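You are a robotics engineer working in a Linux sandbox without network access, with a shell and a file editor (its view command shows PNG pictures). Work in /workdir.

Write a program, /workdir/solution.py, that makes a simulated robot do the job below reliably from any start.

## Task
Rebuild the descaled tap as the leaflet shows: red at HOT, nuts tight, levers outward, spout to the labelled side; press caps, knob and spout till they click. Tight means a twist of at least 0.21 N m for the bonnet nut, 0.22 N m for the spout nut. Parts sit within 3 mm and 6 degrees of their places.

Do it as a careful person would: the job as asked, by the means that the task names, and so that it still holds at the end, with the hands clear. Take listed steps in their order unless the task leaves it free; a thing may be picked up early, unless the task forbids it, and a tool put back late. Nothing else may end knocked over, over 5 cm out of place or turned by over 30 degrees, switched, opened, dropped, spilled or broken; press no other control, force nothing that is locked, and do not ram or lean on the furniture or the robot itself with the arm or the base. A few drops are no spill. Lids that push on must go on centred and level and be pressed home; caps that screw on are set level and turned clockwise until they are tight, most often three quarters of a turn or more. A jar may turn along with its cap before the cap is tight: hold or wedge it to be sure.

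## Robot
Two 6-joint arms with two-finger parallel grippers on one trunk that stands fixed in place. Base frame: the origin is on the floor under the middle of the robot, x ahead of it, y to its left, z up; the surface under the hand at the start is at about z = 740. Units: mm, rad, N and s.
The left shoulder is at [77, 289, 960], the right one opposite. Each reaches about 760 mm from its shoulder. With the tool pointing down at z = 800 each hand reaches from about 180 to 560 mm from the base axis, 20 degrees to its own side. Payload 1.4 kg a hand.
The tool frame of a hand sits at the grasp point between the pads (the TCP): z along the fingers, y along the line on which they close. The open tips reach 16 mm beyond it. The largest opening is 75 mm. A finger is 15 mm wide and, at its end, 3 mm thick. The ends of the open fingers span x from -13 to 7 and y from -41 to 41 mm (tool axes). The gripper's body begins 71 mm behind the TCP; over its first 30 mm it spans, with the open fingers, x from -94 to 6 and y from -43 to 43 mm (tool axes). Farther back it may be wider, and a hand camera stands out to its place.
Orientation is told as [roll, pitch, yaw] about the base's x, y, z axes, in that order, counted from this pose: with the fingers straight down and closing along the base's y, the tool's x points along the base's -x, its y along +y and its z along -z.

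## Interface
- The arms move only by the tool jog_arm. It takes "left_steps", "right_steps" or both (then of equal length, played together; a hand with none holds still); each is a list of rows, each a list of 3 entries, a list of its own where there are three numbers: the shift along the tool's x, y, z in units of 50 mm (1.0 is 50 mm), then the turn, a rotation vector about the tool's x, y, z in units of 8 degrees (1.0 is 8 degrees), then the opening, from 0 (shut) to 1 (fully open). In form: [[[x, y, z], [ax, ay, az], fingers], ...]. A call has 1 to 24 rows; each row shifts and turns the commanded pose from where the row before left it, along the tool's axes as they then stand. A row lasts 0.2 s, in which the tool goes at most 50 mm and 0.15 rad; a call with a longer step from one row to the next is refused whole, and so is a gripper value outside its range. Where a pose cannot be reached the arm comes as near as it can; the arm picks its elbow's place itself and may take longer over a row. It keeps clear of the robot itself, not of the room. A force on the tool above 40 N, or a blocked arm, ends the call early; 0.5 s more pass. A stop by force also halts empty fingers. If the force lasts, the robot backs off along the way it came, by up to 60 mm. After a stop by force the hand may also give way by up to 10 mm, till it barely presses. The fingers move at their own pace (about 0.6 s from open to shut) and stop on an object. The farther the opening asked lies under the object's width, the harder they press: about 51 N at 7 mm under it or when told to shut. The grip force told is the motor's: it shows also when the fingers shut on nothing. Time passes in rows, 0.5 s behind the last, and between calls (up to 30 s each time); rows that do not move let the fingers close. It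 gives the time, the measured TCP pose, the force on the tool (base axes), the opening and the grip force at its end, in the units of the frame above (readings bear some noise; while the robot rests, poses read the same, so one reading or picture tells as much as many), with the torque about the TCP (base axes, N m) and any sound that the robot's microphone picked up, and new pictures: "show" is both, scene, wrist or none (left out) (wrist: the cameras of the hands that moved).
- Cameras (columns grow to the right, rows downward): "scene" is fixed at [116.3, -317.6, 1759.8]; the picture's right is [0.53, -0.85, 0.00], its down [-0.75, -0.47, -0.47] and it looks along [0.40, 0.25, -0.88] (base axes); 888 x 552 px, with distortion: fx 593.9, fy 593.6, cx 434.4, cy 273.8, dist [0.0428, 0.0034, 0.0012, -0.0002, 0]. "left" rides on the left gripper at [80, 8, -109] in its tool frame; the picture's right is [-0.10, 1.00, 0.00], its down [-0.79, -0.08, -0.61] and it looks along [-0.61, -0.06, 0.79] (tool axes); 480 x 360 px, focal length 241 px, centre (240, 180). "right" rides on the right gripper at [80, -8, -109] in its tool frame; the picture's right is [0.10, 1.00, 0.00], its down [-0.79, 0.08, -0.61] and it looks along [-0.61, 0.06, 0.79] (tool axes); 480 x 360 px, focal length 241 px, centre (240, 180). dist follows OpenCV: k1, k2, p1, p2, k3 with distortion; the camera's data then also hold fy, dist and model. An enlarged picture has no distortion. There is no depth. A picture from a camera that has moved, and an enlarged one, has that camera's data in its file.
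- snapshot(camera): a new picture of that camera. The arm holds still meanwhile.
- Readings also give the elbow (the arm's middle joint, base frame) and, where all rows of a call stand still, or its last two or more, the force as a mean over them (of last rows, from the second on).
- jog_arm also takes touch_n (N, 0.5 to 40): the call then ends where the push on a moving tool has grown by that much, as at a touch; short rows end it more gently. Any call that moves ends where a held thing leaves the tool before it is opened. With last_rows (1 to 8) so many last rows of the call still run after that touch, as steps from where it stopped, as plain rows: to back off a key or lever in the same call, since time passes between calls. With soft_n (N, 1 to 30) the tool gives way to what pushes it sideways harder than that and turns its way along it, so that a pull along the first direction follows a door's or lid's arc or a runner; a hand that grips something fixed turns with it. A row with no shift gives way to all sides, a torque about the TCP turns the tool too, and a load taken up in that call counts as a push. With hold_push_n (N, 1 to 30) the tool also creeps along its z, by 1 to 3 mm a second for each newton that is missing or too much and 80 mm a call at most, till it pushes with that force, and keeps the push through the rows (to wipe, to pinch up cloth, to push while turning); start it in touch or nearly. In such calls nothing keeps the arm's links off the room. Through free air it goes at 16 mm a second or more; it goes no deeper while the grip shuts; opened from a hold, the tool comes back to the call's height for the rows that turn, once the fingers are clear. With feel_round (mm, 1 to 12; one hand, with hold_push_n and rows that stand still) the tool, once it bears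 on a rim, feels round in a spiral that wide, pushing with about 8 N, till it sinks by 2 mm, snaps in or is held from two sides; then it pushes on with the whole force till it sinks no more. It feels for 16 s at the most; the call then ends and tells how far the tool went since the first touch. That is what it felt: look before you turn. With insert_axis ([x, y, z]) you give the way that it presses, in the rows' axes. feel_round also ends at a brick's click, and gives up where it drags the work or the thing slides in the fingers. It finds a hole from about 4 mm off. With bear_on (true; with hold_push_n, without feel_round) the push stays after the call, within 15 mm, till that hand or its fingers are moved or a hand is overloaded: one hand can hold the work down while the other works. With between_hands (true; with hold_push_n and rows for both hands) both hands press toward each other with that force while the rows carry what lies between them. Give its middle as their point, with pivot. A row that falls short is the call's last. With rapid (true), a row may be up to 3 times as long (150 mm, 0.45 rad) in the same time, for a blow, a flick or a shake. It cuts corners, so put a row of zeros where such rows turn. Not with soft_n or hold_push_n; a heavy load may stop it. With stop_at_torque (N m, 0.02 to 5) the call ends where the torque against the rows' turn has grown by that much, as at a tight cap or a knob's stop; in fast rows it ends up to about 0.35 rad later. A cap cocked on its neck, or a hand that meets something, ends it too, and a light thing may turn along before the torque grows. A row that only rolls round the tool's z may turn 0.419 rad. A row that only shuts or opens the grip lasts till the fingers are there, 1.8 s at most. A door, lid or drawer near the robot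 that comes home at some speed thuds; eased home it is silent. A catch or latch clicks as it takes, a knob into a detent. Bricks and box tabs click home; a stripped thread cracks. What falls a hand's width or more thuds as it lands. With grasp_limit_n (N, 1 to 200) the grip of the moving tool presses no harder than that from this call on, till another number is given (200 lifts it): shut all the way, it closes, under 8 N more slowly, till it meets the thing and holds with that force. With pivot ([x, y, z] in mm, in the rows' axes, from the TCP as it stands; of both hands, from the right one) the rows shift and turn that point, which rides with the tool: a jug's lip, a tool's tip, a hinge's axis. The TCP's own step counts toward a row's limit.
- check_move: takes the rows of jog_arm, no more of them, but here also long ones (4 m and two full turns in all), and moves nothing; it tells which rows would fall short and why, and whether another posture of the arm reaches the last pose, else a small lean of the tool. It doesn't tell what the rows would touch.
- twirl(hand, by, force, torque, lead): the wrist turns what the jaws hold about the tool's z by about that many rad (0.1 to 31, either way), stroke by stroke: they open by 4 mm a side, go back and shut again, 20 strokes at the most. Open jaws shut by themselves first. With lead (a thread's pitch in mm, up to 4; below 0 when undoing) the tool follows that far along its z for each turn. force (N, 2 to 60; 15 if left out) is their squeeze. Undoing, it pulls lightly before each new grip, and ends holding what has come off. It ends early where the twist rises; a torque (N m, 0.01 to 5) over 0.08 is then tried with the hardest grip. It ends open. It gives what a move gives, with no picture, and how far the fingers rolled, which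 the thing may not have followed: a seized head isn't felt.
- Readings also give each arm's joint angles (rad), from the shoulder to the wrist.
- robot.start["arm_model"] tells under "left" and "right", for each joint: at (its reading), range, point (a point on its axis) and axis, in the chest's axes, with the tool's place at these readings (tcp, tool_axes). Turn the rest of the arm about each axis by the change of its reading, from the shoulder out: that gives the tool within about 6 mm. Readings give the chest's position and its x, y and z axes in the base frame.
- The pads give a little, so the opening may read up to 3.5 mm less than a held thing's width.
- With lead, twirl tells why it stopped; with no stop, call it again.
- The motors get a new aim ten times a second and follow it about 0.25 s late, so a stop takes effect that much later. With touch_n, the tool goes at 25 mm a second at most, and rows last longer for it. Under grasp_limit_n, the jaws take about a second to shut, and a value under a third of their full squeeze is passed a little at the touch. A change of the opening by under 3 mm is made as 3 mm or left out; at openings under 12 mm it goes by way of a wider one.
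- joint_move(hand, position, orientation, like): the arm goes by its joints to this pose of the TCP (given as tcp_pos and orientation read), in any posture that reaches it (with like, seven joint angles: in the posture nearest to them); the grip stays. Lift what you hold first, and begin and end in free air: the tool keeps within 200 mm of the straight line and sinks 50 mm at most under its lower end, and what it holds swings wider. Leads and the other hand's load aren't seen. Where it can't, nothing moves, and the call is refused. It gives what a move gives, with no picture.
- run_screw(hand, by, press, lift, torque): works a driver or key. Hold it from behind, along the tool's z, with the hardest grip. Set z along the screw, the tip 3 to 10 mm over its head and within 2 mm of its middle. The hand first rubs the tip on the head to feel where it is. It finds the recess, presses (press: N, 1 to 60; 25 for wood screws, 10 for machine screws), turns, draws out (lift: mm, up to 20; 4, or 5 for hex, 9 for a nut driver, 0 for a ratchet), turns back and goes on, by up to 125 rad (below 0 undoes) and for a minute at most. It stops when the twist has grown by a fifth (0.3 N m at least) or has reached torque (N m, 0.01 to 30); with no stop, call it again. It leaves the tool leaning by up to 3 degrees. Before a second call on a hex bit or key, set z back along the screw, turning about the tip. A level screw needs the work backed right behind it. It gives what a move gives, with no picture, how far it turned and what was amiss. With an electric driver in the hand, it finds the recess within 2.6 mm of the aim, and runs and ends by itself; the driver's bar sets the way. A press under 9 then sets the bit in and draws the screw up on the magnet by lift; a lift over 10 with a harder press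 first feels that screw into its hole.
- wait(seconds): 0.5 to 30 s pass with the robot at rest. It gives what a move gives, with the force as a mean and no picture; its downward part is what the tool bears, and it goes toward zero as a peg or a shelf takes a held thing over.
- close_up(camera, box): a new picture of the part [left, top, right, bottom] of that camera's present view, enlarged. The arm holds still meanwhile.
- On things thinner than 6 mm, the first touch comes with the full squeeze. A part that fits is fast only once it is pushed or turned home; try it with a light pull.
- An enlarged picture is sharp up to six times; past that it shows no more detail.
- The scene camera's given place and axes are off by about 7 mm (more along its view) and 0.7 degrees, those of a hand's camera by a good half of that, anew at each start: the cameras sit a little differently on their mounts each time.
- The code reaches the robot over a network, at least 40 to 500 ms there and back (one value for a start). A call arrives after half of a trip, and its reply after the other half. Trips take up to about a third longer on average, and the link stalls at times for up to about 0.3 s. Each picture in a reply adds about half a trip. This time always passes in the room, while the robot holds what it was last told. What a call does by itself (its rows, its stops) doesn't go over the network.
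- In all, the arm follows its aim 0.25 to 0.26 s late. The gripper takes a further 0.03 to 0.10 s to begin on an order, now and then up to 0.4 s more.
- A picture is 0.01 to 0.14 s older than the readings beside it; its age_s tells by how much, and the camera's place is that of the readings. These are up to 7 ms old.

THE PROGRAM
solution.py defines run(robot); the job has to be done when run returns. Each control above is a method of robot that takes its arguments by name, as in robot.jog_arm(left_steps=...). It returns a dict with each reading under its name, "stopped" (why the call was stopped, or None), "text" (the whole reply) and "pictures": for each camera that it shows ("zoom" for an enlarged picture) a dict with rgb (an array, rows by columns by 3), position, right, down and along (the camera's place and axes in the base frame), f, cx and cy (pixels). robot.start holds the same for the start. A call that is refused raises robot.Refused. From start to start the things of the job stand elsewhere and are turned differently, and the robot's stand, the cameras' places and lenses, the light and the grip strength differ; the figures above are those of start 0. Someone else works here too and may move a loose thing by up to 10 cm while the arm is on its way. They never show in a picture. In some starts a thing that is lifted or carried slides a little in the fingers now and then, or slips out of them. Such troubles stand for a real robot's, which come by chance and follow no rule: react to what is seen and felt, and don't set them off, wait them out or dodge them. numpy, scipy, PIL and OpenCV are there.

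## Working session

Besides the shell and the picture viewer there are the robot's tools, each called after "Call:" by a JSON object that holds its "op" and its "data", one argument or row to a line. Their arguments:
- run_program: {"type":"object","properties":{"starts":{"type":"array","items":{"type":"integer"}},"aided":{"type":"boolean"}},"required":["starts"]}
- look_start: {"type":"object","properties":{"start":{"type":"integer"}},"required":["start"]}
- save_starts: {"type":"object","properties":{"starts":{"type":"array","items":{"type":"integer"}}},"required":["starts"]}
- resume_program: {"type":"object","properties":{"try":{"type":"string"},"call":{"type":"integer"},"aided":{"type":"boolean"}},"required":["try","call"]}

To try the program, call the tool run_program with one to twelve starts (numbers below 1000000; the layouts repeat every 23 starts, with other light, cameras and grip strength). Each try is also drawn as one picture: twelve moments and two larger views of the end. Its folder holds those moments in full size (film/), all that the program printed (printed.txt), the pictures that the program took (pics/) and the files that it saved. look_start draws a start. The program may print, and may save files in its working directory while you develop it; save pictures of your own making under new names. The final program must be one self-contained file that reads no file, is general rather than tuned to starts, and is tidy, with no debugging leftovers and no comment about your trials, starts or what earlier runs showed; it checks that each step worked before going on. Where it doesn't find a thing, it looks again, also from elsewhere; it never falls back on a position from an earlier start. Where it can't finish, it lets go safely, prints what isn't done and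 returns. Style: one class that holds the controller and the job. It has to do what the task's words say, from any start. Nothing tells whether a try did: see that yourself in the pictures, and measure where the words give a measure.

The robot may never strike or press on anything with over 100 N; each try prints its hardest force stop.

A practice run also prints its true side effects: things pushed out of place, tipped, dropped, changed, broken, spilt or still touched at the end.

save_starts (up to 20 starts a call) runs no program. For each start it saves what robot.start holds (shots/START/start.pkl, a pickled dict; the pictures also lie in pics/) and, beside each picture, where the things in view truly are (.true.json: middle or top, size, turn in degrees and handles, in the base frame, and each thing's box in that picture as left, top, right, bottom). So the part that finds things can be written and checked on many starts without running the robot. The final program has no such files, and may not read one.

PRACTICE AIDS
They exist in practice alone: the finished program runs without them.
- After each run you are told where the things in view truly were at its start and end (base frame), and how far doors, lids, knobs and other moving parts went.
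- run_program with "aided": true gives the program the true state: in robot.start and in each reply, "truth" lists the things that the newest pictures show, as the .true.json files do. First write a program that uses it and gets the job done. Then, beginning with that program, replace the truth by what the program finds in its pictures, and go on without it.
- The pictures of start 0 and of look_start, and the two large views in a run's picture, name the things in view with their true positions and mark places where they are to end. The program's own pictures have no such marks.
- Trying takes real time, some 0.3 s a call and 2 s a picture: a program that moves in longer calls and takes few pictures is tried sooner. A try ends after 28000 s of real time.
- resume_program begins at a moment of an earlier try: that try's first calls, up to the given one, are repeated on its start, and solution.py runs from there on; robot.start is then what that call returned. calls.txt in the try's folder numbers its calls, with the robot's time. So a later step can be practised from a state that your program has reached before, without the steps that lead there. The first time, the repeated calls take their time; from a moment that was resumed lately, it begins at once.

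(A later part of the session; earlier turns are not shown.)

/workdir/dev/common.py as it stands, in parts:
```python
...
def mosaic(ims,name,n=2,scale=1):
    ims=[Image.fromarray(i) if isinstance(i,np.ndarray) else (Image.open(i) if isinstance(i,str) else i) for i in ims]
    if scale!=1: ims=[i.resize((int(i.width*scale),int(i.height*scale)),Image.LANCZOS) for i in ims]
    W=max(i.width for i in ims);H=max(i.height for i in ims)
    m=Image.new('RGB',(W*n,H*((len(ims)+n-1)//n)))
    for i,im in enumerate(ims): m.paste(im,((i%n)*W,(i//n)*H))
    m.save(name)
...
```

View /workdir/m1.png

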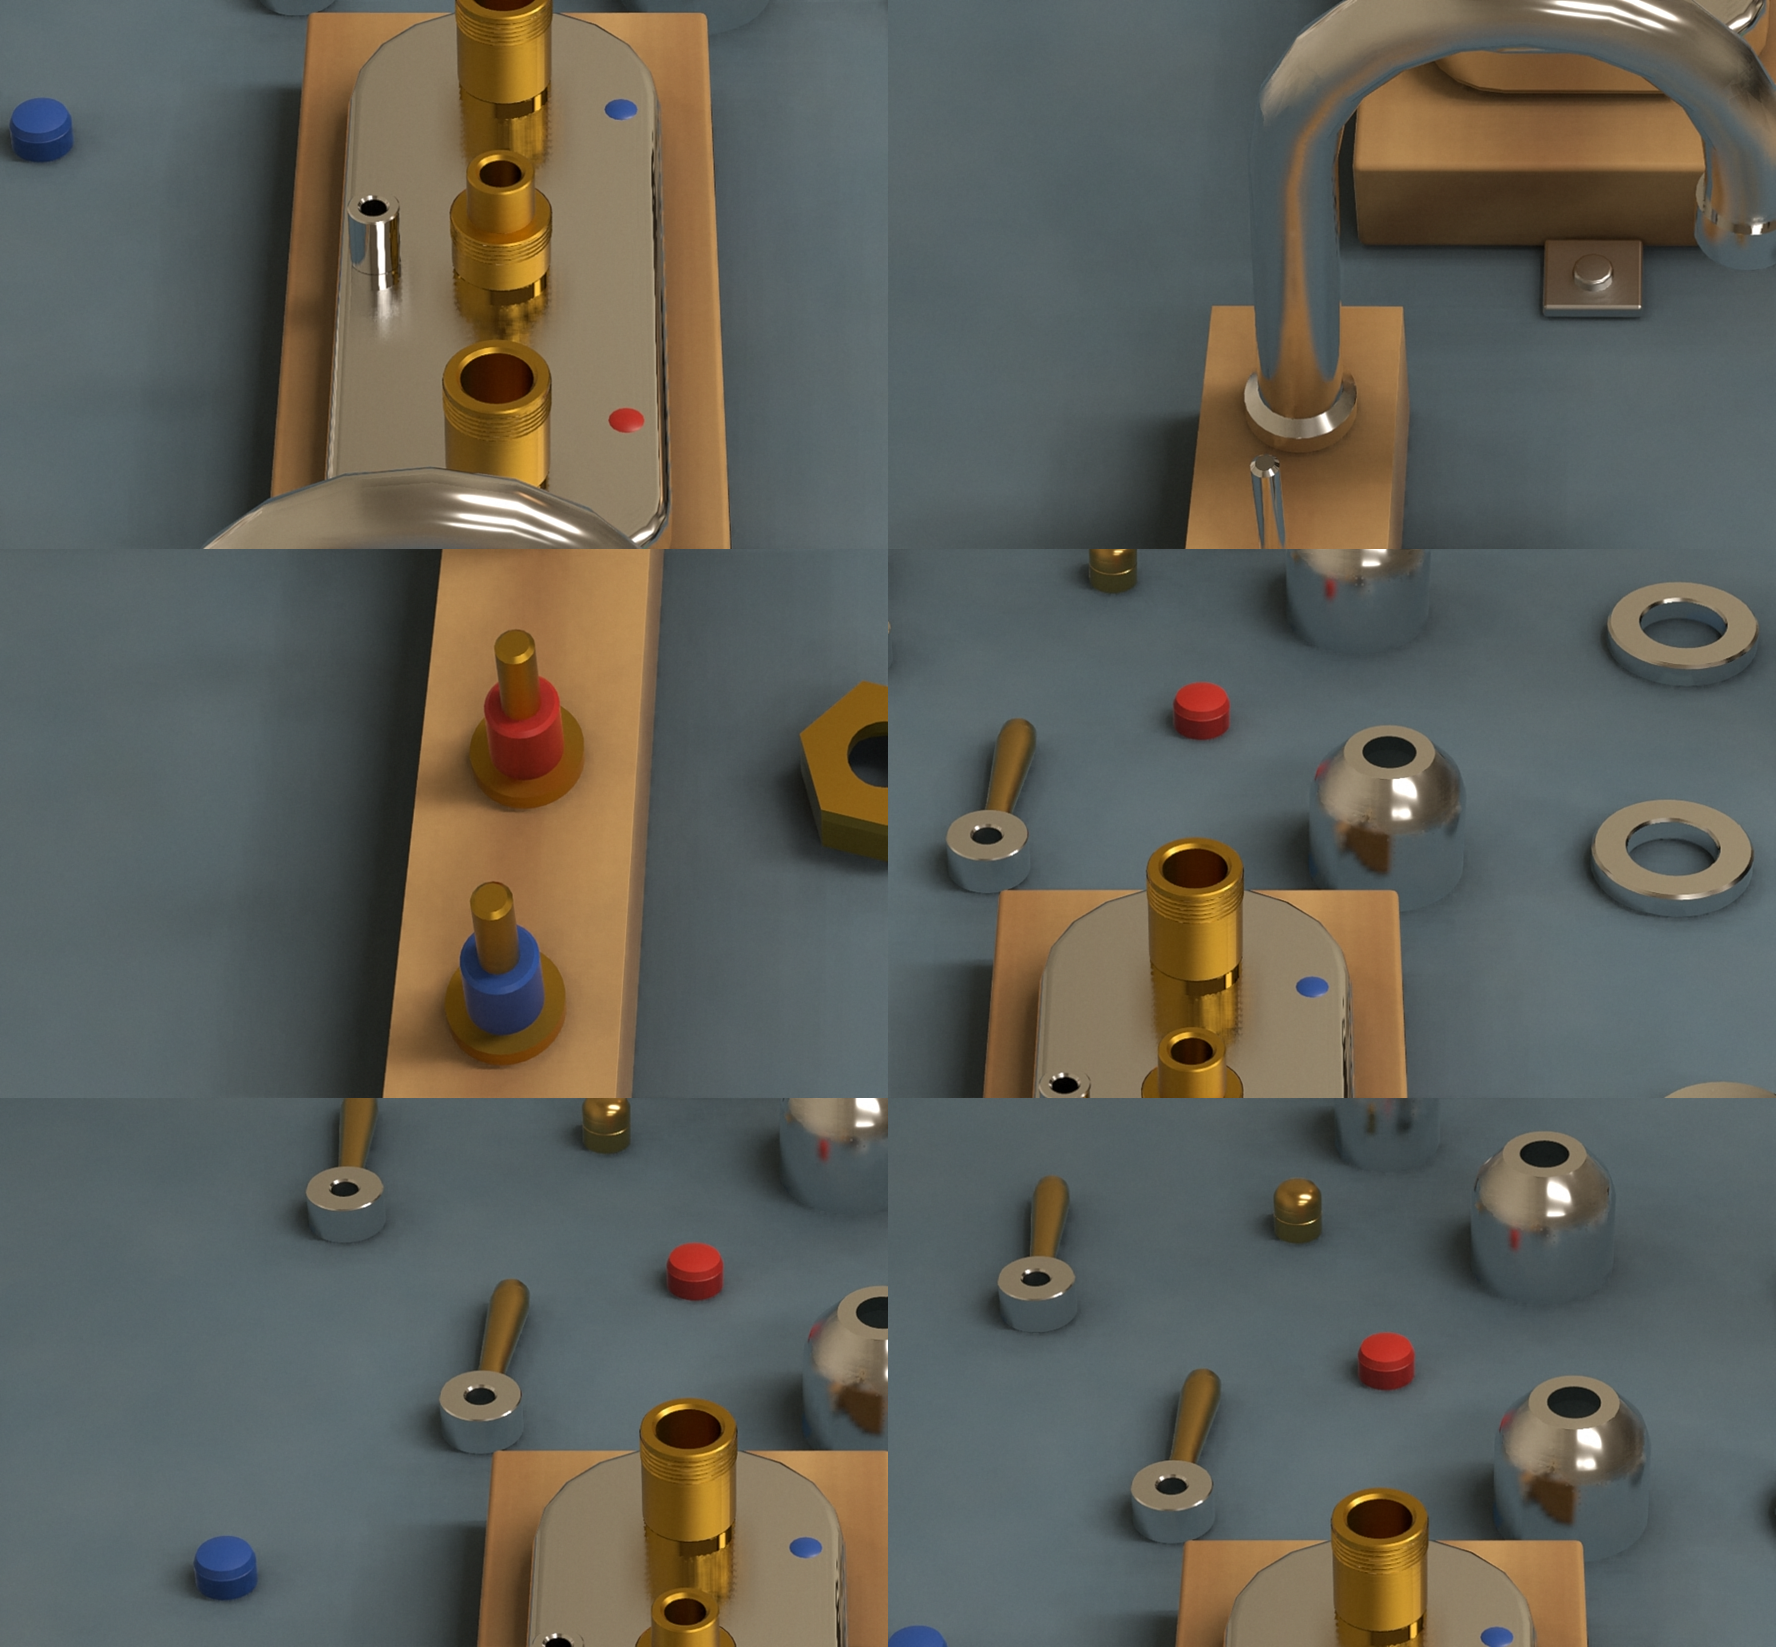

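View /workdir/m2.png

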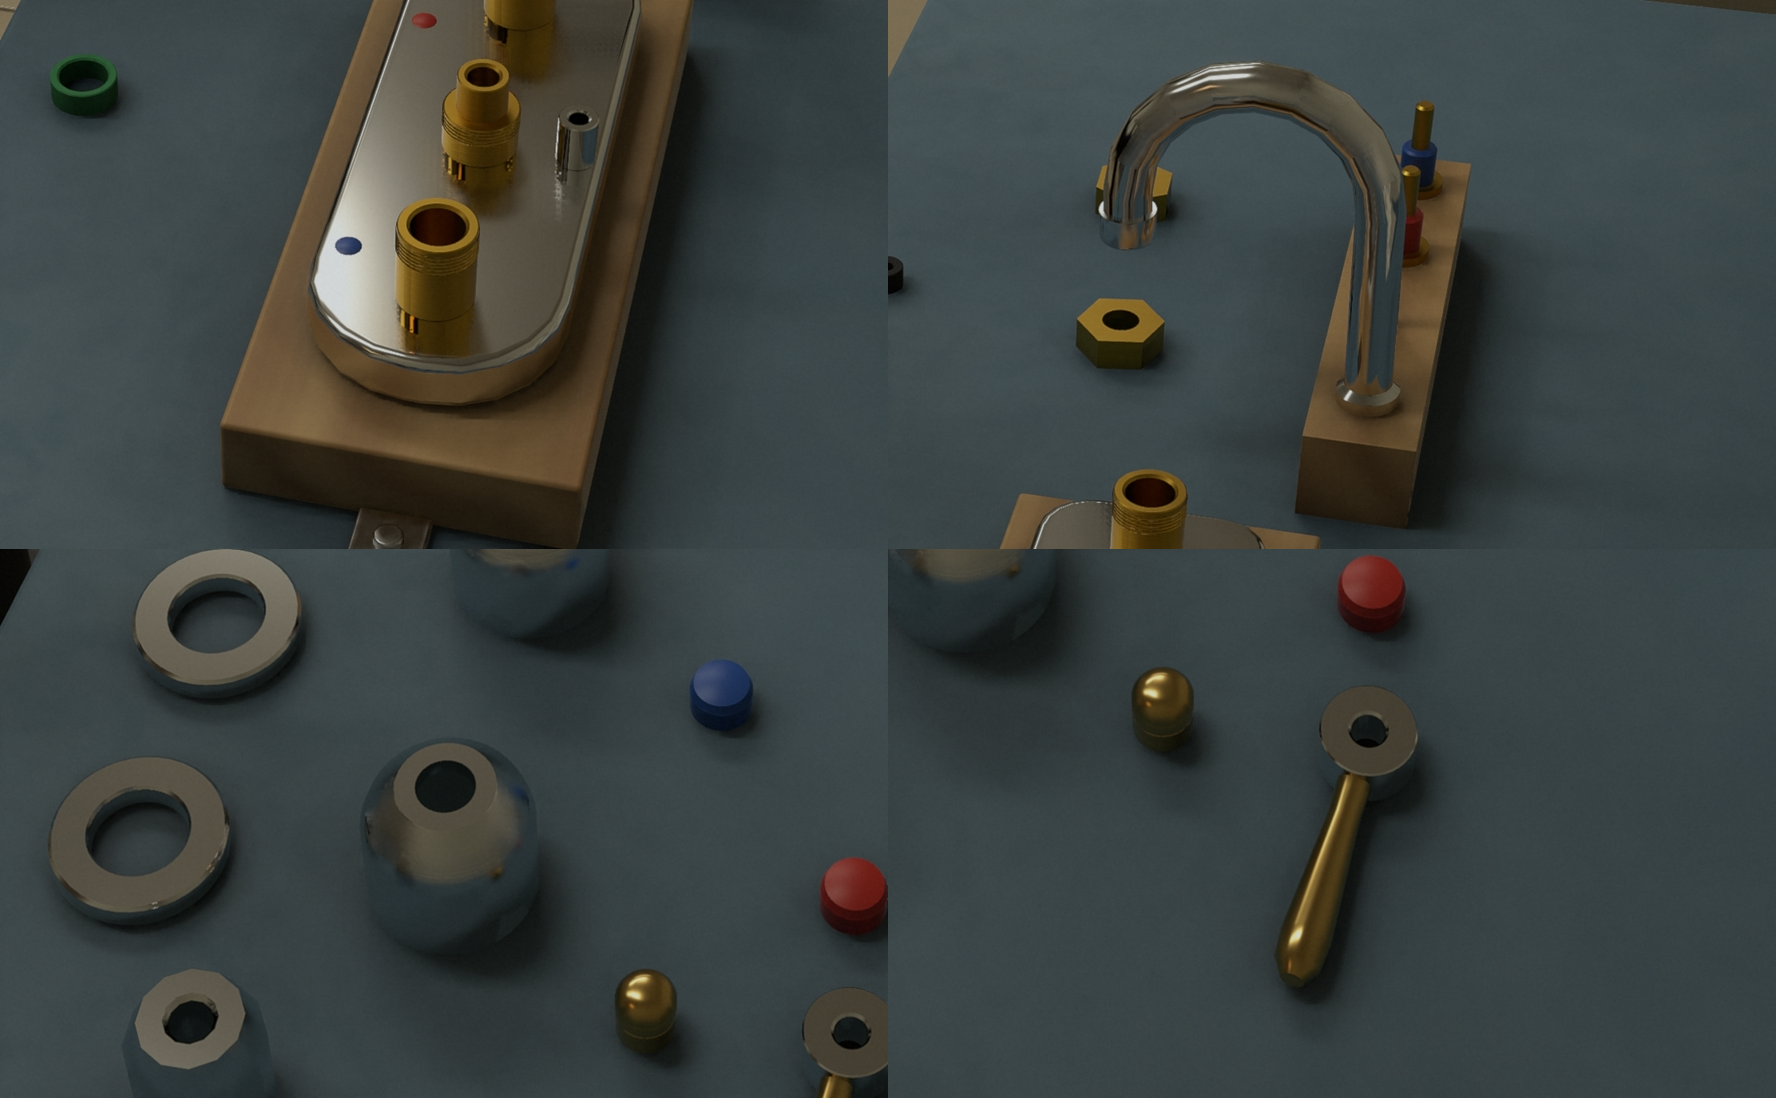

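```bash
cd /workdir && cat > dev/ba.py <<'EOF'
import sys; sys.path.insert(0,'/workdir/dev')
from common import *
from scipy.optimize import least_squares
np.set_printoptions(precision=2,suppress=True,linewidth=200)
def camR(p): return Rot.from_matrix(np.array([p['right'],p['down'],p['along']]).T).as_matrix()
def project(pic,R,t,P):
    d=(P-t)@R; return d[:,:2]/d[:,2:]*pic['f']+[pic['cx'],pic['cy']]
# primitives return (points, tangents)
def circle(x,y,z,r,n=48,a0=0,a1=2*np.pi,sides=0,ph=0):
    a=a0+(np.arange(n)+.5)/n*(a1-a0); c,s=np.cos(a),np.sin(a)
    return np.c_[x+r*c,y+r*s,np.full(n,z)],np.c_[-s,c,0*a]
def line(a,b,n=12):
    a=np.array(a,float);b=np.array(b,float);u=(np.arange(n)+.5)/n
    return a+u[:,None]*(b-a),np.tile((b-a)/np.linalg.norm(b-a),(n,1))
def cone(c,x,y,z0,r0,z1,r1,n=6):
    d=np.hypot(c[0]-x,c[1]-y); ph=np.arctan2(c[1]-y,c[0]-x); k=(r1-r0)/(z1-z0)
    a=np.arccos(np.clip((r0+k*(c[2]-z0))/d,-1,1)); out=[]
    for sg in(1,-1):
        cs,sn=np.cos(ph+sg*a),np.sin(ph+sg*a); out.append(line([x+r0*cs,y+r0*sn,z0],[x+r1*cs,y+r1*sn,z1],n))
    return np.r_[out[0][0],out[1][0]],np.r_[out[0][1],out[1][1]]
def sor(x,y,zs,rs,rin=0,zin=-1e9):
    def f(P):
        r=np.hypot(P[...,0]-x,P[...,1]-y); z=P[...,2]
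        return (r<np.interp(z,zs,rs,left=0,right=0)-.1)&(z<zs[-1]-.1)&~((r<rin+.1)&(z>zin))
    return f
def box(lo,hi):
    return lambda P:((P>np.array(lo)+.1)&(P<np.array(hi)-.1)).all(-1)
STEPS=np.r_[np.arange(.6,12,.6),np.arange(12,130,2.)]
def visible(P,c,solids):
    d=c-P; d/=np.linalg.norm(d,axis=1)[:,None]; Q=P[:,None]+d[:,None]*STEPS[:,None]
    hid=np.zeros(len(P),bool)
    for f in solids: hid|=f(Q).any(1)
    return ~hid
def prep(pic,s=0.7):
    if 'img' not in pic: pic['img']=cv2.GaussianBlur(pic['rgb'].astype(np.float32),(0,0),s)
    return pic['img']
def search(pic,uv,nrm,rng,thr=2.0):
    img=prep(pic); s=np.arange(-rng-1,rng+1.01,.5); tan=nrm[:,::-1]*[1,-1]; prof=0
    for k in(-1.2,0,1.2):
        m=(uv[:,None]+nrm[:,None]*s[:,None]+k*tan[:,None]).astype(np.float32)
        prof=prof+cv2.remap(img,m[...,0],m[...,1],cv2.INTER_CUBIC,borderMode=cv2.BORDER_REPLICATE)/3
    g=np.linalg.norm(prof[:,2:]-prof[:,:-2],axis=2); s=s[1:-1]
    pk=(g[:,1:-1]>=g[:,:-2])&(g[:,1:-1]>g[:,2:])
    sc=np.where(pk,np.sqrt(g[:,1:-1])*np.exp(-.5*(s[1:-1]/(rng*.6))**2),0); i=sc.argmax(1)+1; r=np.arange(len(uv))
    a,b,c=g[r,i-1],g[r,i],g[r,i+1]; off=s[i]+.25*(a-c)/np.minimum(a-2*b+c,-1e-6)
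    ok=(sc.max(1)>0)&(b>thr)
    return off,ok,b
def draw(pic,uv,col=(0,255,0),im=None,k=1):
    if im is None: im=cv2.resize(np.clip(pic['rgb']*1.5,0,255).astype(np.uint8),None,fx=k,fy=k,interpolation=cv2.INTER_CUBIC)
    for u in uv:
        x,y=((u+.5)*k-.5).round().astype(int)
        if 0<=x<im.shape[1] and 0<=y<im.shape[0]: im[y,x]=col; im[y,max(x-1,0)]=col
    return im
EOF
cat > /tmp/a.py <<'EOF'
from ba import *
def zooms(st):
    L=pickle.load(open(f'runs/007_start{st}/log.pkl','rb'))
    return L,[(e['tag'],e['reply']['pictures']['zoom']) for e in L['log'] if e['name']=='close_up' and e['args']['camera']=='scene']
L,Z=zooms(4)
ims=[]
for i in (0,1,2,4):
    tag,p=Z[i]; im=np.clip(p['rgb']*1.5,0,255).astype(np.uint8); ims.append(im); print(p['f'],p['cx'],p['cy'])
mosaic(ims,'m1.png',2)
EOF
PYTHONPATH=dev python3 /tmp/a.py
```

```text
Traceback (most recent call last):
  File "/tmp/a.py", line 1, in <module>
    from ba import *
  File "/workdir/dev/ba.py", line 2, in <module>
    from common import *
  File "/workdir/dev/common.py", line 1, in <module>
    import numpy as np, cv2, json, pickle
ModuleNotFoundError: No module named 'cv2'
```

View /workdir/m1.png

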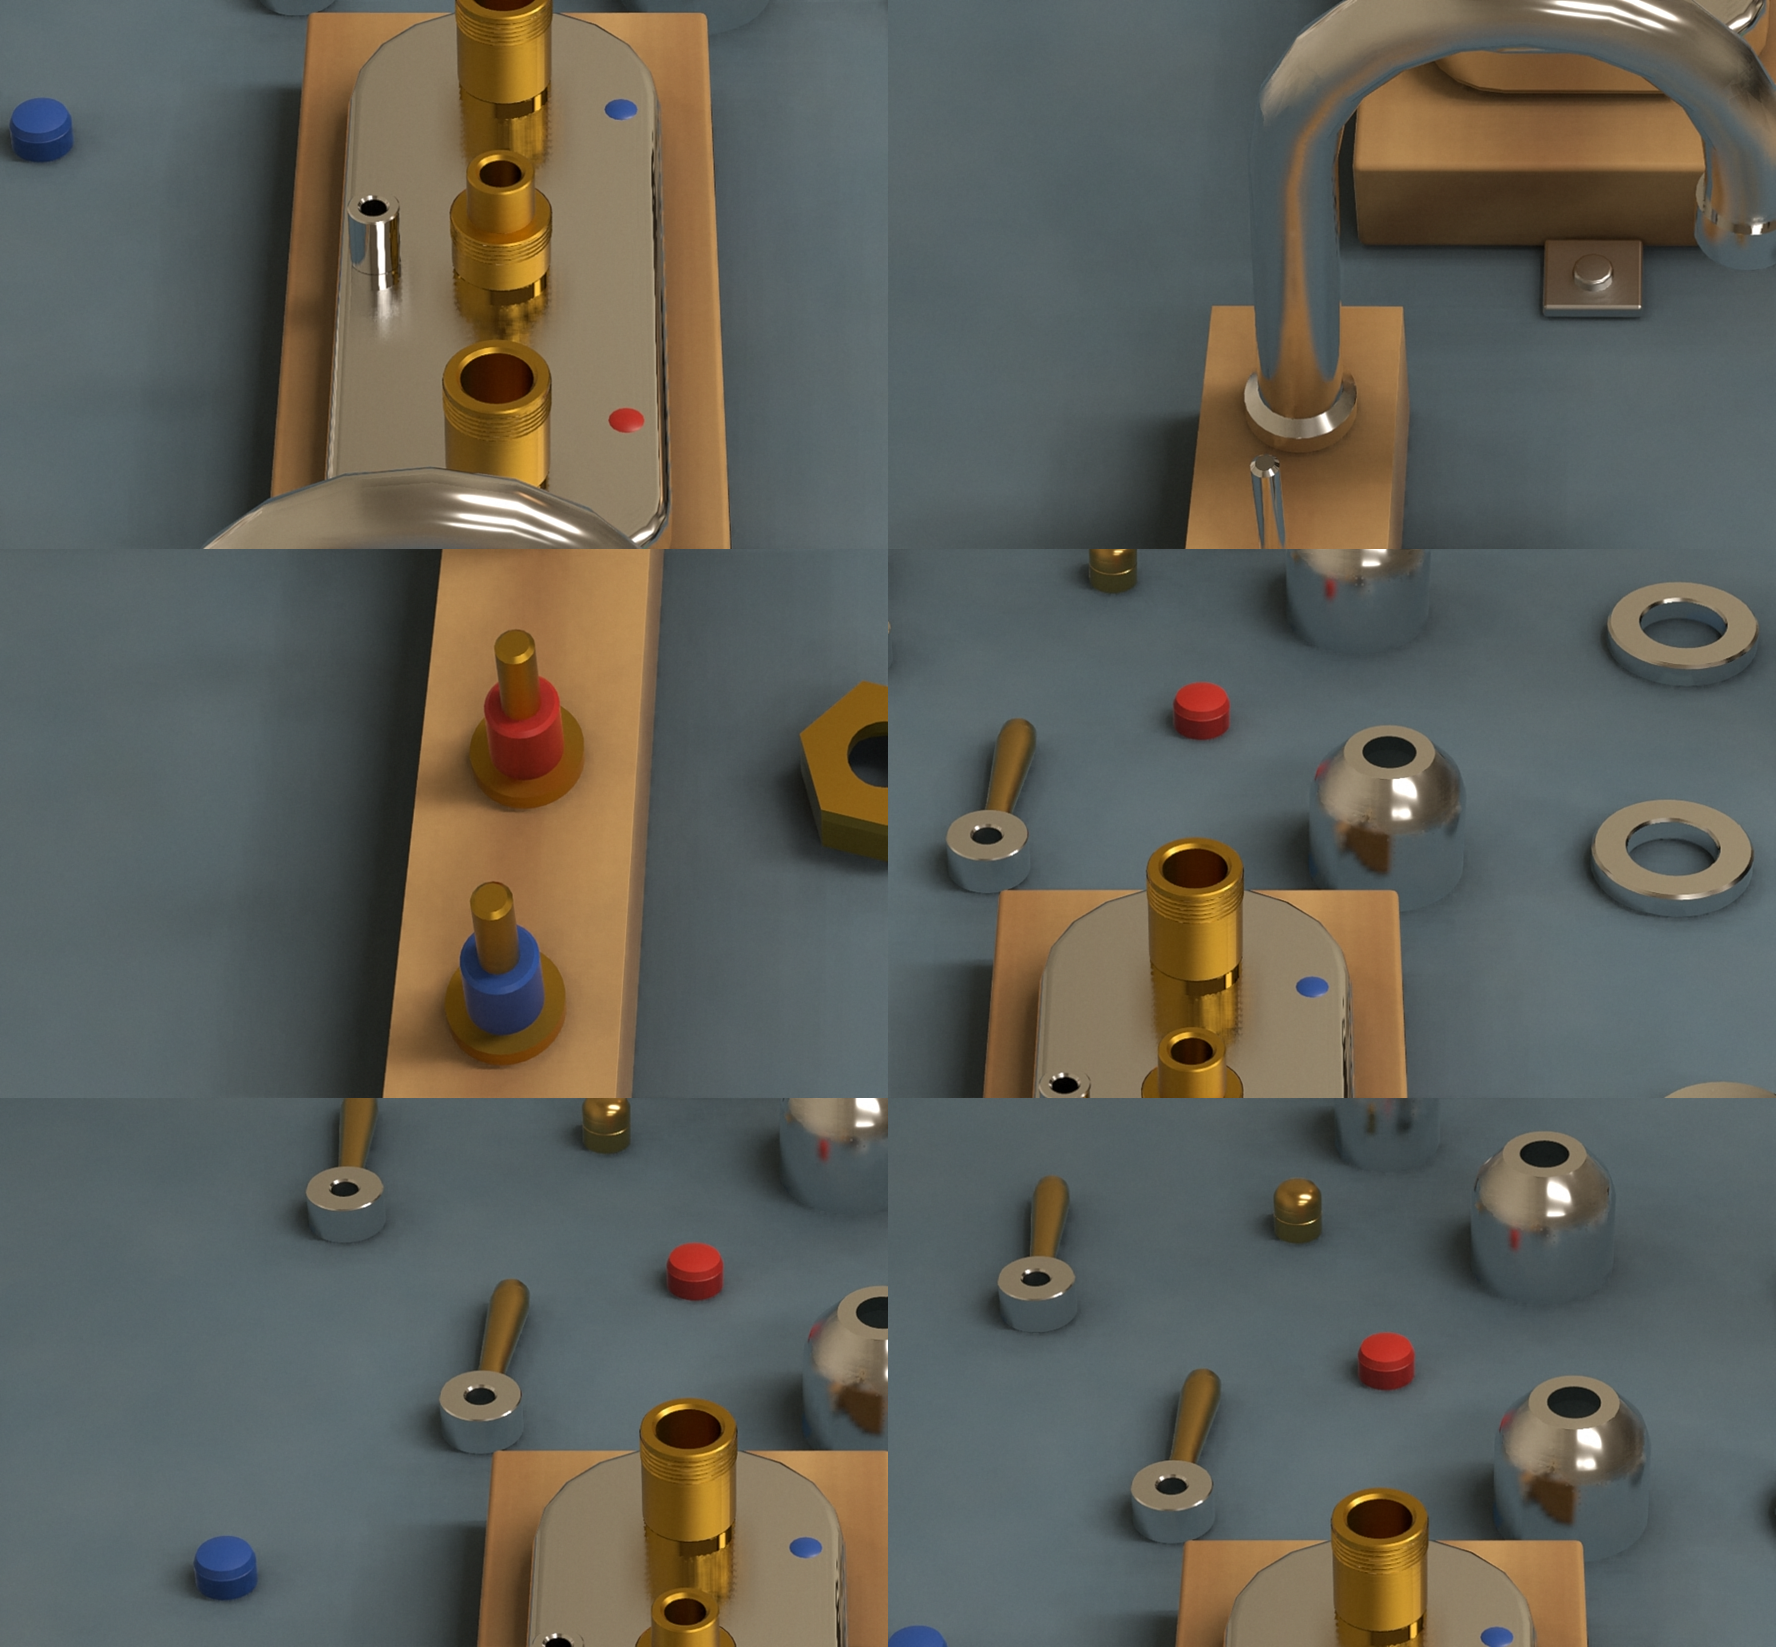

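```bash
cd /workdir && cat > dev/g1.py <<'EOF'
from ba import *
def zooms(st):
    L=pickle.load(open(f'runs/007_start{st}/log.pkl','rb'))
    return L,[(e['tag'],e['reply']['pictures']['zoom']) for e in L['log'] if e['name']=='close_up' and e['args']['camera']=='scene']
TOP={'trim ring':(748,[23.5,14.5]),'seat washer':(750,[8.4]),'spout seal':(750,[12.3,9.7]),'valve bell':(782,[13,7.5]),'bonnet nut':(754,[7.7]),'red index cap':(750,[9])}
def shift_search(pic,uv,nrm,r=90):
    img=prep(pic); gx=cv2.Sobel(img,cv2.CV_32F,1,0)/8;gy=cv2.Sobel(img,cv2.CV_32F,0,1)/8
    gx=cv2.copyMakeBorder(gx,300,300,300,300,0);gy=cv2.copyMakeBorder(gy,300,300,300,300,0);S=0
    for (u,v),n in zip(uv.round().astype(int)+300,nrm):
        if min(u,v)<r or u+r+1>gx.shape[1] or v+r+1>gx.shape[0]: continue
        S=S+np.minimum(np.linalg.norm(gx[v-r:v+r+1,u-r:u+r+1]*n[0]+gy[v-r:v+r+1,u-r:u+r+1]*n[1],axis=2),6)
    S=cv2.GaussianBlur(S,(0,0),1); j,i=np.unravel_index(S.argmax(),S.shape); return np.array([i-r,j-r])
def uvn(pic,R,t,P,T):
    uv=project(pic,R,t,P); d=project(pic,R,t,P+.1*T)-uv; n=d[:,::-1]*[1,-1]; return uv,n/np.linalg.norm(n,axis=1)[:,None]
if __name__=='__main__':
  out={}
  for st in(4,2,7):
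    L,Z=zooms(st); obs=[]
    for tag,p in Z[5:]:
        th=[t for t in L['start']['truth'] if t['centre']==tag][0]
        if th['name'] not in TOP: continue
        z,rs=TOP[th['name']]; cs=[circle(*tag[:2],z,r) for r in rs]; P=np.vstack([c[0] for c in cs]);T=np.vstack([c[1] for c in cs])
        R,t=camR(p),p['position']; uv,n=uvn(p,R,t,P,T); s=shift_search(p,uv,n)
        c=np.array([[*tag[:2],z]],float); obs.append((p,c,project(p,R,t,c)[0]+s,th['name']))
    f=lambda x:np.concatenate([project(p,R@Rot.from_rotvec(x[:3]/1000).as_matrix(),t+x[3:],c)[0]-u for p,c,u,_ in obs]+[x/[12,12,12,7,7,7]])
    r=least_squares(f,np.zeros(6),loss='soft_l1'); print(st,r.x,r.fun[:-6].round(1))
    out[st]=(R@Rot.from_rotvec(r.x[:3]/1000).as_matrix(),t+r.x[3:])
  pickle.dump(out,open('dev/scenecams.pkl','wb'))
  # rectified top view
  L,Z=zooms(4); R,t=out[4]
  ims=[]
  for z in (776,):
    X,Y=np.meshgrid(np.arange(600,440,-.25),np.arange(50,-260,-.25),indexing='ij'); P=np.c_[X.ravel(),Y.ravel(),np.full(X.size,z)]
    im=np.zeros(X.shape+(3,),np.uint8)
    for i in(0,2,1):
        p=Z[i][1]; uv=project(p,R,t,P).astype(np.float32).reshape(X.shape+(2,)); w=cv2.remap(p['rgb'],uv[...,0],uv[...,1],1); im=np.where(w.sum(2,keepdims=True)>60,w,im)
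    ims.append(np.clip(im*1.5,0,255).astype(np.uint8))
  mosaic(ims,'m1.png',1); print(t)
EOF
python3 dev/g1.py
```

```text
4 [ 3.8   2.35  7.4  -2.34  6.37  3.81] [-0.4 -0.9 -0.7  1.7 -0.5 -0.1  2.4 -0.5 -0.3  1.  -0.2 -0.8  0.7 -1.5 -0.2 -0.3  0.7  0.6  1.7  0.  -1.5  1.7]
2 [-0.03 12.37  0.21 -8.06 -4.36  4.46] [  0.1   0.8  -0.8  -1.5  -0.3  -0.8   0.3   1.7   0.5   1.3  38.6 -54.2  -0.9   1.3  -0.2   0.4   0.1   4.1   2.1  -2.9 -26.3 -27.6]
7 [ -2.5  -11.18   7.15   3.16   0.08  -2.97] [ -0.1   0.5  -0.2  -0.4   0.5   1.2  -1.1  -1.4   1.2  -0.5   1.6  -0.2  -2.4   1.7  -1.6  -0.6   0.1   0.5   0.7 -27.5   0.2   1.3]
[ 288.36 -181.13 1855.31]
```

View /workdir/m1.png

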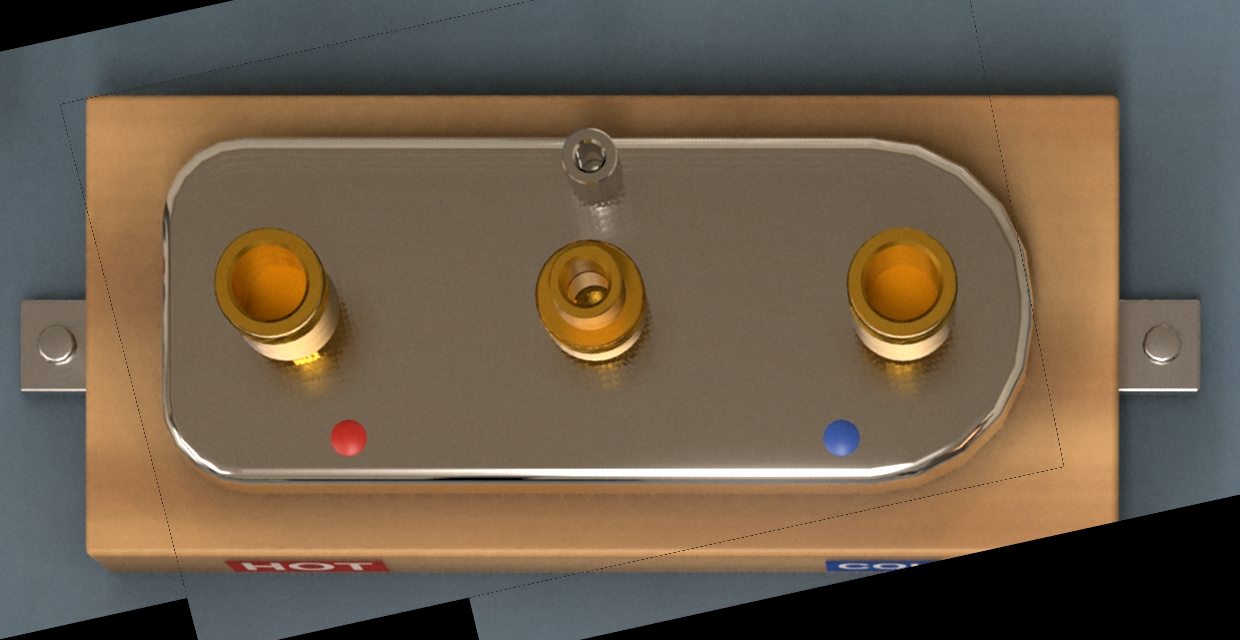

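```bash
cd /workdir && cat > dev/g2.py <<'EOF'
from ba import *
from g1 import zooms,uvn
import scipy.sparse as sp
G=dict(bx=57.5,by=130,bz=28,br=1.5,pz=50,dx=-32.5,dy=60.6,dr=4.5,ly0=55,ly1=95,lz0=7,lz1=21,py=76,ptz=78,pr=13.2,pin=9.,pinz=76.8,cz=76,cr=9,cin=5.7,cinz=75,csz=63,gx=33,gz=68,gr=6.6,gin=3.3,ox=520,oy=-100,yaw=0)
def rbox(c,g):
    r=g['br'];h=np.array([g['bx']-r,g['by']-r,g['bz']/2-r]);m=np.array([0,0,g['bz']/2]);out=[]
    for ax in range(3):
        a,b=[i for i in range(3) if i!=ax]
        for sa in(1,-1):
            for sb in(1,-1):
                p=m.copy();p[a]+=sa*h[a];p[b]+=sb*h[b]; v=c-p; v[ax]=0; v/=np.linalg.norm(v)
                n=np.zeros(3);n[a],n[b]=abs(v[b])*sa,abs(v[a])*sb
                e=np.zeros(3);e[ax]=h[ax]-2
                P,T=line(p+r*n-e,p+r*n+e,[16,36,4][ax]); out.append((P,T,np.full(len(P),(v[a]*sa)*(v[b]*sb)<0)))
    return [np.concatenate([o[i] for o in out]) for i in range(3)]
def tap(g,c):
    P,T,ok=rbox(c,g); E=[(P,T)]; names=['board']
    def add(n,e): E.append(e);names.append(n)
    for s in(1,-1):
        add('dot',circle(g['dx'],s*g['dy'],g['pz'],g['dr'],12)); x=-g['bx']-.15
        for z in('lz0','lz1'): add('label',line([x,s*g['ly0'],g[z]],[x,s*g['ly1'],g[z]],8))
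        for y in('ly0','ly1'): add('label',line([x,s*g[y],g['lz0']+1],[x,s*g[y],g['lz1']-1],4))
        add('bore',circle(0,s*g['py'],g['pinz'],g['pin'],24)); add('postside',cone(c,0,s*g['py'],g['pz']+2,g['pr'],g['ptz']-10,g['pr']))
        ph=np.arctan2(s*g['py']-c[1],-c[0]); add('posttop',circle(0,s*g['py'],g['ptz']-.5,g['pr']-.2,14,ph-1.4,ph+1.4))
    add('cbore',circle(0,0,g['cinz'],g['cin'],16));add('cside',cone(c,0,0,g['csz']+4,g['cr'],g['cz']-1,g['cr'],3))
    ph=np.arctan2(-c[1],-c[0]); add('ctop',circle(0,0,g['cz']-.5,g['cr']-.2,10,ph-1.4,ph+1.4))
    add('gin',circle(g['gx'],0,g['gz']-.7,g['gin'],12));add('gtop',circle(g['gx'],0,g['gz'],g['gr'],16))
    P=np.vstack([e[0] for e in E]);T=np.vstack([e[1] for e in E]); ok=np.r_[ok,np.ones(len(P)-len(ok),bool)]
    return P,T,ok,np.concatenate([[n]*len(e[0]) for n,e in zip(names,E)])
def solids(g):
    return [box([-g['bx']+1,-g['by']+1,0],[g['bx']-1,g['by']-1,g['bz']-1]),box([-43,-108,0],[43,108,g['pz']-.5]),sor(0,76,[0,g['ptz']],[g['pr']-.3]*2,10.5),sor(0,-76,[0,g['ptz']],[g['pr']-.3]*2,10.5),sor(0,0,[0,g['csz'],g['csz']+.1,g['cz']],[13,13,g['cr']-.3,g['cr']-.3],7.2),sor(g['gx'],0,[0,g['gz']],[6.3,6.3],4.5)]
def grip_mask(pic,uv,hand):
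    n=(uv-[pic['cx'],pic['cy']])/pic['f']*240.9+[240,180]
    if hand=='left': n[:,0]=480-n[:,0]
    m=np.zeros((360,480),np.uint8)
    cv2.fillPoly(m,[np.array([(165,135),(190,135),(180,250),(290,255),(292,145),(315,145),(430,270),(370,360),(90,360),(30,280)])],1)
    i=np.clip(n.round().astype(int),0,[479,359]); return m[i[:,1],i[:,0]]>0
def measure(v,g,rng):
    P,T,ok,nm=tap(g,v['t']); uv,n=uvn(v['pic'],v['R'],v['t'],P,T); H,W=v['pic']['rgb'].shape[:2]
    ok=ok&(uv>4).all(1)&(uv<[W-5,H-5]).all(1)&(((P-v['t'])@v['R'])[:,2]>20)
    if v['hand']: ok&=~grip_mask(v['pic'],uv,v['hand'])
    ok[ok]=visible(P[ok],v['t'],solids(g))
    v['vis']=ok.copy(); off,good,st=search(v['pic'],uv[ok],n[ok],rng); ok[ok]=good
    v['ok']=ok;v['n']=n[ok];v['m']=uv[ok]+off[good,None]*n[ok];v['nm']=nm[ok]; return uv,n
def resid(v,g,x):
    R=v['R']@Rot.from_rotvec(x[:3]/200).as_matrix();t=v['t']+x[3:]
    return ((project(v['pic'],R,t,tap(g,v['t'])[0][v['ok']])-v['m'])*v['n']).sum(1)
def step(v,x): v['R']=v['R']@Rot.from_rotvec(x[:3]/200).as_matrix();v['t']=v['t']+x[3:]
def rotsearch(v,g):
    measure(v,g,2); P,T,_,_=tap(g,v['t']); P,T=P[v['vis']],T[v['vis']]; pic=v['pic']
    img=prep(pic); gx=cv2.Sobel(img,cv2.CV_32F,1,0)/8;gy=cv2.Sobel(img,cv2.CV_32F,0,1)/8
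    S=np.stack([cv2.GaussianBlur(np.minimum(np.linalg.norm(gx*np.cos(a)+gy*np.sin(a),axis=2),8)-.6*np.minimum(np.linalg.norm(-gx*np.sin(a)+gy*np.cos(a),axis=2),8),(0,0),2) for a in np.arange(8)*np.pi/8])
    uv,n=uvn(pic,v['R'],v['t'],P,T); o=np.round(np.arctan2(n[:,1],n[:,0])/np.pi*8).astype(int)%8
    a=np.radians(np.arange(-9,9.1,.6)); rv=np.stack(np.meshgrid(a,a,a[1::2]),-1).reshape(-1,3); Rs=Rot.from_rotvec(rv).as_matrix()
    d=np.einsum('pi,kij->kpj',(P-v['t'])@v['R'],Rs); u=(d[...,:2]/d[...,2:]*pic['f']+[pic['cx'],pic['cy']]).round().astype(int)
    sc=S[o,np.clip(u[...,1],0,359),np.clip(u[...,0],0,479)].sum(1); v['R']=v['R']@Rs[sc.argmax()]
def refine(v,g,rngs):
    for rng in rngs:
        measure(v,g,rng); P=tap(g,v['t'])[0][v['ok']]
        f=lambda x:np.r_[((project(v['pic'],v['R']@Rot.from_rotvec(x[:3]/200).as_matrix(),v['t']+x[3:],P)-v['m'])*v['n']).sum(1),x/20]
        r=least_squares(f,np.zeros(6),loss='cauchy',f_scale=rng/4); step(v,r.x)
    v['q']=(np.abs(r.fun[:-6])<.7).sum()/v['vis'].sum()
def views():
    V=[]
    for st in(4,2,7):
        L=pickle.load(open(f'runs/007_start{st}/log.pkl','rb'))
        for e in L['log']:
            if e['tag']=='view':
                h=list(e['reply']['pictures'])[0];p=e['reply']['pictures'][h]
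                V.append(dict(st=st,hand=h,pic=p,R=camR(p),t=p['position']-[520,-100,740],read=e['read'],cmd=e['cmd'][h]))
    return V
if __name__=='__main__':
    V=views()
    for v in V: rotsearch(v,G); refine(v,G,[8,8,6,4,3,3])
    print(np.array([v['q'] for v in V]).reshape(-1,30))
    pickle.dump(V,open('dev/V.pkl','wb'))
    ims=[]
    for v in V[::20][:6]:
        uv,n=measure(v,G,3); ims.append(draw(v['pic'],uv[v['vis']]))
    mosaic(ims,'m1.png',3)
EOF
time python3 dev/g2.py
```

```text
[[0.59 0.65 0.79 0.68 0.72 0.69 0.54 0.73 0.61 0.51 0.66 0.65 0.71 0.51 0.62 0.56 0.72 0.74 0.77 0.74 0.76 0.66 0.64 0.76 0.63 0.71 0.75 0.7  0.68 0.74]
 [0.51 0.67 0.59 0.71 0.71 0.66 0.65 0.69 0.71 0.73 0.63 0.7  0.68 0.68 0.62 0.69 0.58 0.59 0.7  0.6  0.66 0.71 0.63 0.63 0.66 0.71 0.73 0.61 0.66 0.66]
 [0.58 0.63 0.76 0.71 0.71 0.68 0.46 0.67 0.64 0.7  0.67 0.66 0.68 0.75 0.63 0.64 0.72 0.74 0.83 0.78 0.72 0.68 0.61 0.74 0.72 0.68 0.69 0.72 0.7  0.67]
 [0.67 0.6  0.58 0.65 0.66 0.53 0.51 0.65 0.64 0.61 0.7  0.62 0.65 0.64 0.55 0.6  0.56 0.66 0.64 0.68 0.62 0.64 0.68 0.63 0.73 0.67 0.66 0.61 0.66 0.62]
 [0.58 0.64 0.73 0.67 0.68 0.63 0.64 0.67 0.59 0.69 0.7  0.64 0.66 0.74 0.66 0.62 0.7  0.77 0.78 0.72 0.73 0.63 0.56 0.75 0.69 0.68 0.73 0.73 0.62 0.67]
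 [0.49 0.6  0.64 0.7  0.66 0.62 0.49 0.63 0.68 0.6  0.64 0.51 0.67 0.6  0.56 0.63 0.42 0.51 0.72 0.65 0.45 0.62 0.69 0.64 0.63 0.69 0.71 0.57 0.49 0.5 ]]
real	1m35.884s
user	1m24.808s
sys	0m9.821s
```

View /workdir/m1.png

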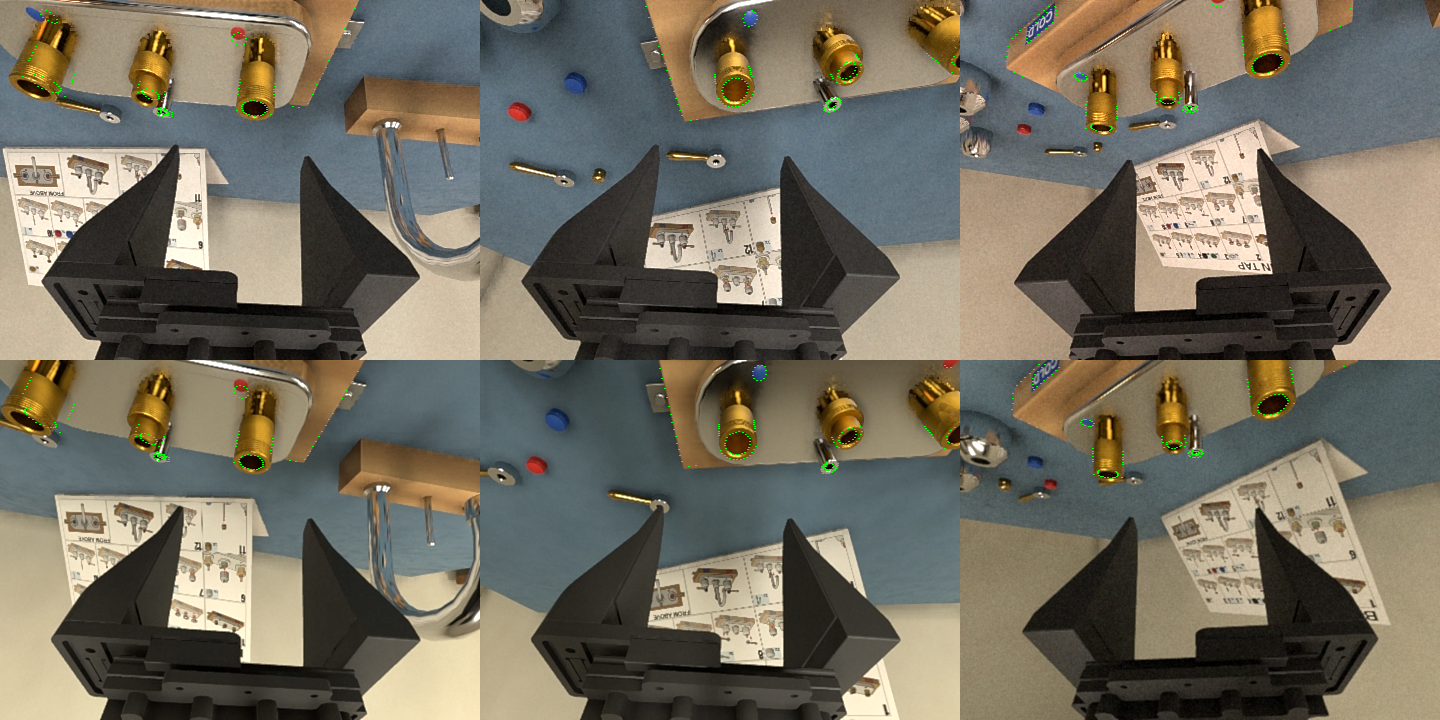

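```bash
cd /workdir && cat > dev/t1.py <<'EOF'
from ba import *
L=pickle.load(open('runs/007_start7/log.pkl','rb'))
lg=L['log']
for a,b in zip(lg[:-1],lg[1:]):
    if b['name']=='close_up' and b['args']['camera']!='scene':
        w=list(a['reply']['pictures'].values())[0];z=b['reply']['pictures']['zoom'];k=z['f']/w['f']
        X,Y=np.meshgrid(np.arange(480),np.arange(360))
        m=cv2.remap(w['rgb'],((X+.5-z['cx'])/k+w['cx']-.5).astype(np.float32),((Y+.5-z['cy'])/k+w['cy']-.5).astype(np.float32),cv2.INTER_CUBIC)
        M=np.eye(2,3,dtype=np.float32)
        cc,M=cv2.findTransformECC(m[...,0].astype(np.float32),z['rgb'][...,0].astype(np.float32),M,cv2.MOTION_AFFINE)
        print(b['args']['box'],z['f'],z['cx'],z['cy'],round(cc,3),(M@[240,180,1]-[240,180]),(M[0,0]-1)*1000,(M[1,1]-1)*1000,z['position']-w['position'])
EOF
python3 dev/t1.py
```

```text
[120, 40, 360, 220] 481.7 240.0 280.0 0.979 [-0.16 -0.15] -0.3669262 1.0311604 [0. 0. 0.]
[120, 40, 360, 220] 481.7 240.0 280.0 0.991 [-0.22  0.14] -0.35655499 -0.28389692 [0. 0. 0.]
[120, 40, 360, 220] 481.7 240.0 280.0 0.985 [-0.07  0.07] -1.2648106 -2.2515655 [0. 0. 0.]
[120, 40, 360, 220] 481.7 240.0 280.0 0.991 [0.03 0.07] -0.7658005 -1.8082261 [0. 0. 0.]
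[120, 40, 360, 220] 481.7 240.0 280.0 0.988 [-0.21  0.22] 1.1105537 1.3207197 [ 0.   0.  -0.1]
[120, 40, 360, 220] 481.7 240.0 280.0 0.981 [-0.06  0.17] 0.9018183 1.6360283 [0.  0.1 0. ]
[160, 100, 320, 220] 722.6 240.0 240.0 0.986 [-0.27  0.55] -2.9248595 -0.8149743 [0. 0. 0.]
[160, 100, 320, 220] 722.6 240.0 240.0 0.983 [0.06 0.24] 3.4208298 0.59080124 [0. 0. 0.]
[160, 100, 320, 220] 722.6 240.0 240.0 0.985 [0.   0.43] 3.7475824 0.87702274 [0. 0. 0.]
[120, 40, 360, 220] 481.7 240.0 280.0 0.981 [ 0.16 -0.04] -0.6904602 0.5557537 [0. 0. 0.]
[120, 40, 360, 220] 481.7 240.0 280.0 0.981 [-0.01  0.02] 0.21088123 -0.063598156 [0. 0. 0.]
[120, 40, 360, 220] 481.7 240.0 280.0 0.985 [ 0.18 -0.03] 0.739336 -0.6876588 [0. 0. 0.]
[120, 40, 360, 220] 481.7 240.0 280.0 0.989 [-0.01 -0.01] 0.36251545 -0.4813075 [0. 0. 0.]
[120, 40, 360, 220] 481.7 240.0 280.0 0.979 [-0.02  0.06] -0.22643805 1.2395382 [-0.1  0.   0. ]
[120, 40, 360, 220] 481.7 240.0 280.0 0.98 [ 0.11 -0.06] 0.2670288 -0.19043684 [0. 0. 0.]
[160, 100, 320, 220] 722.6 240.0 240.0 0.965 [0.25 0.03] -1.9721389 1.2114048 [0. 0. 0.]
[160, 100, 320, 220] 722.6 240.0 240.0 0.974 [ 0.18 -0.3 ] 0.7671118 -2.874136 [0. 0. 0.]
[160, 100, 320, 220] 722.6 240.0 240.0 0.98 [ 0.12 -0.2 ] 0.39732456 -2.3194551 [0.  0.1 0. ]
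```

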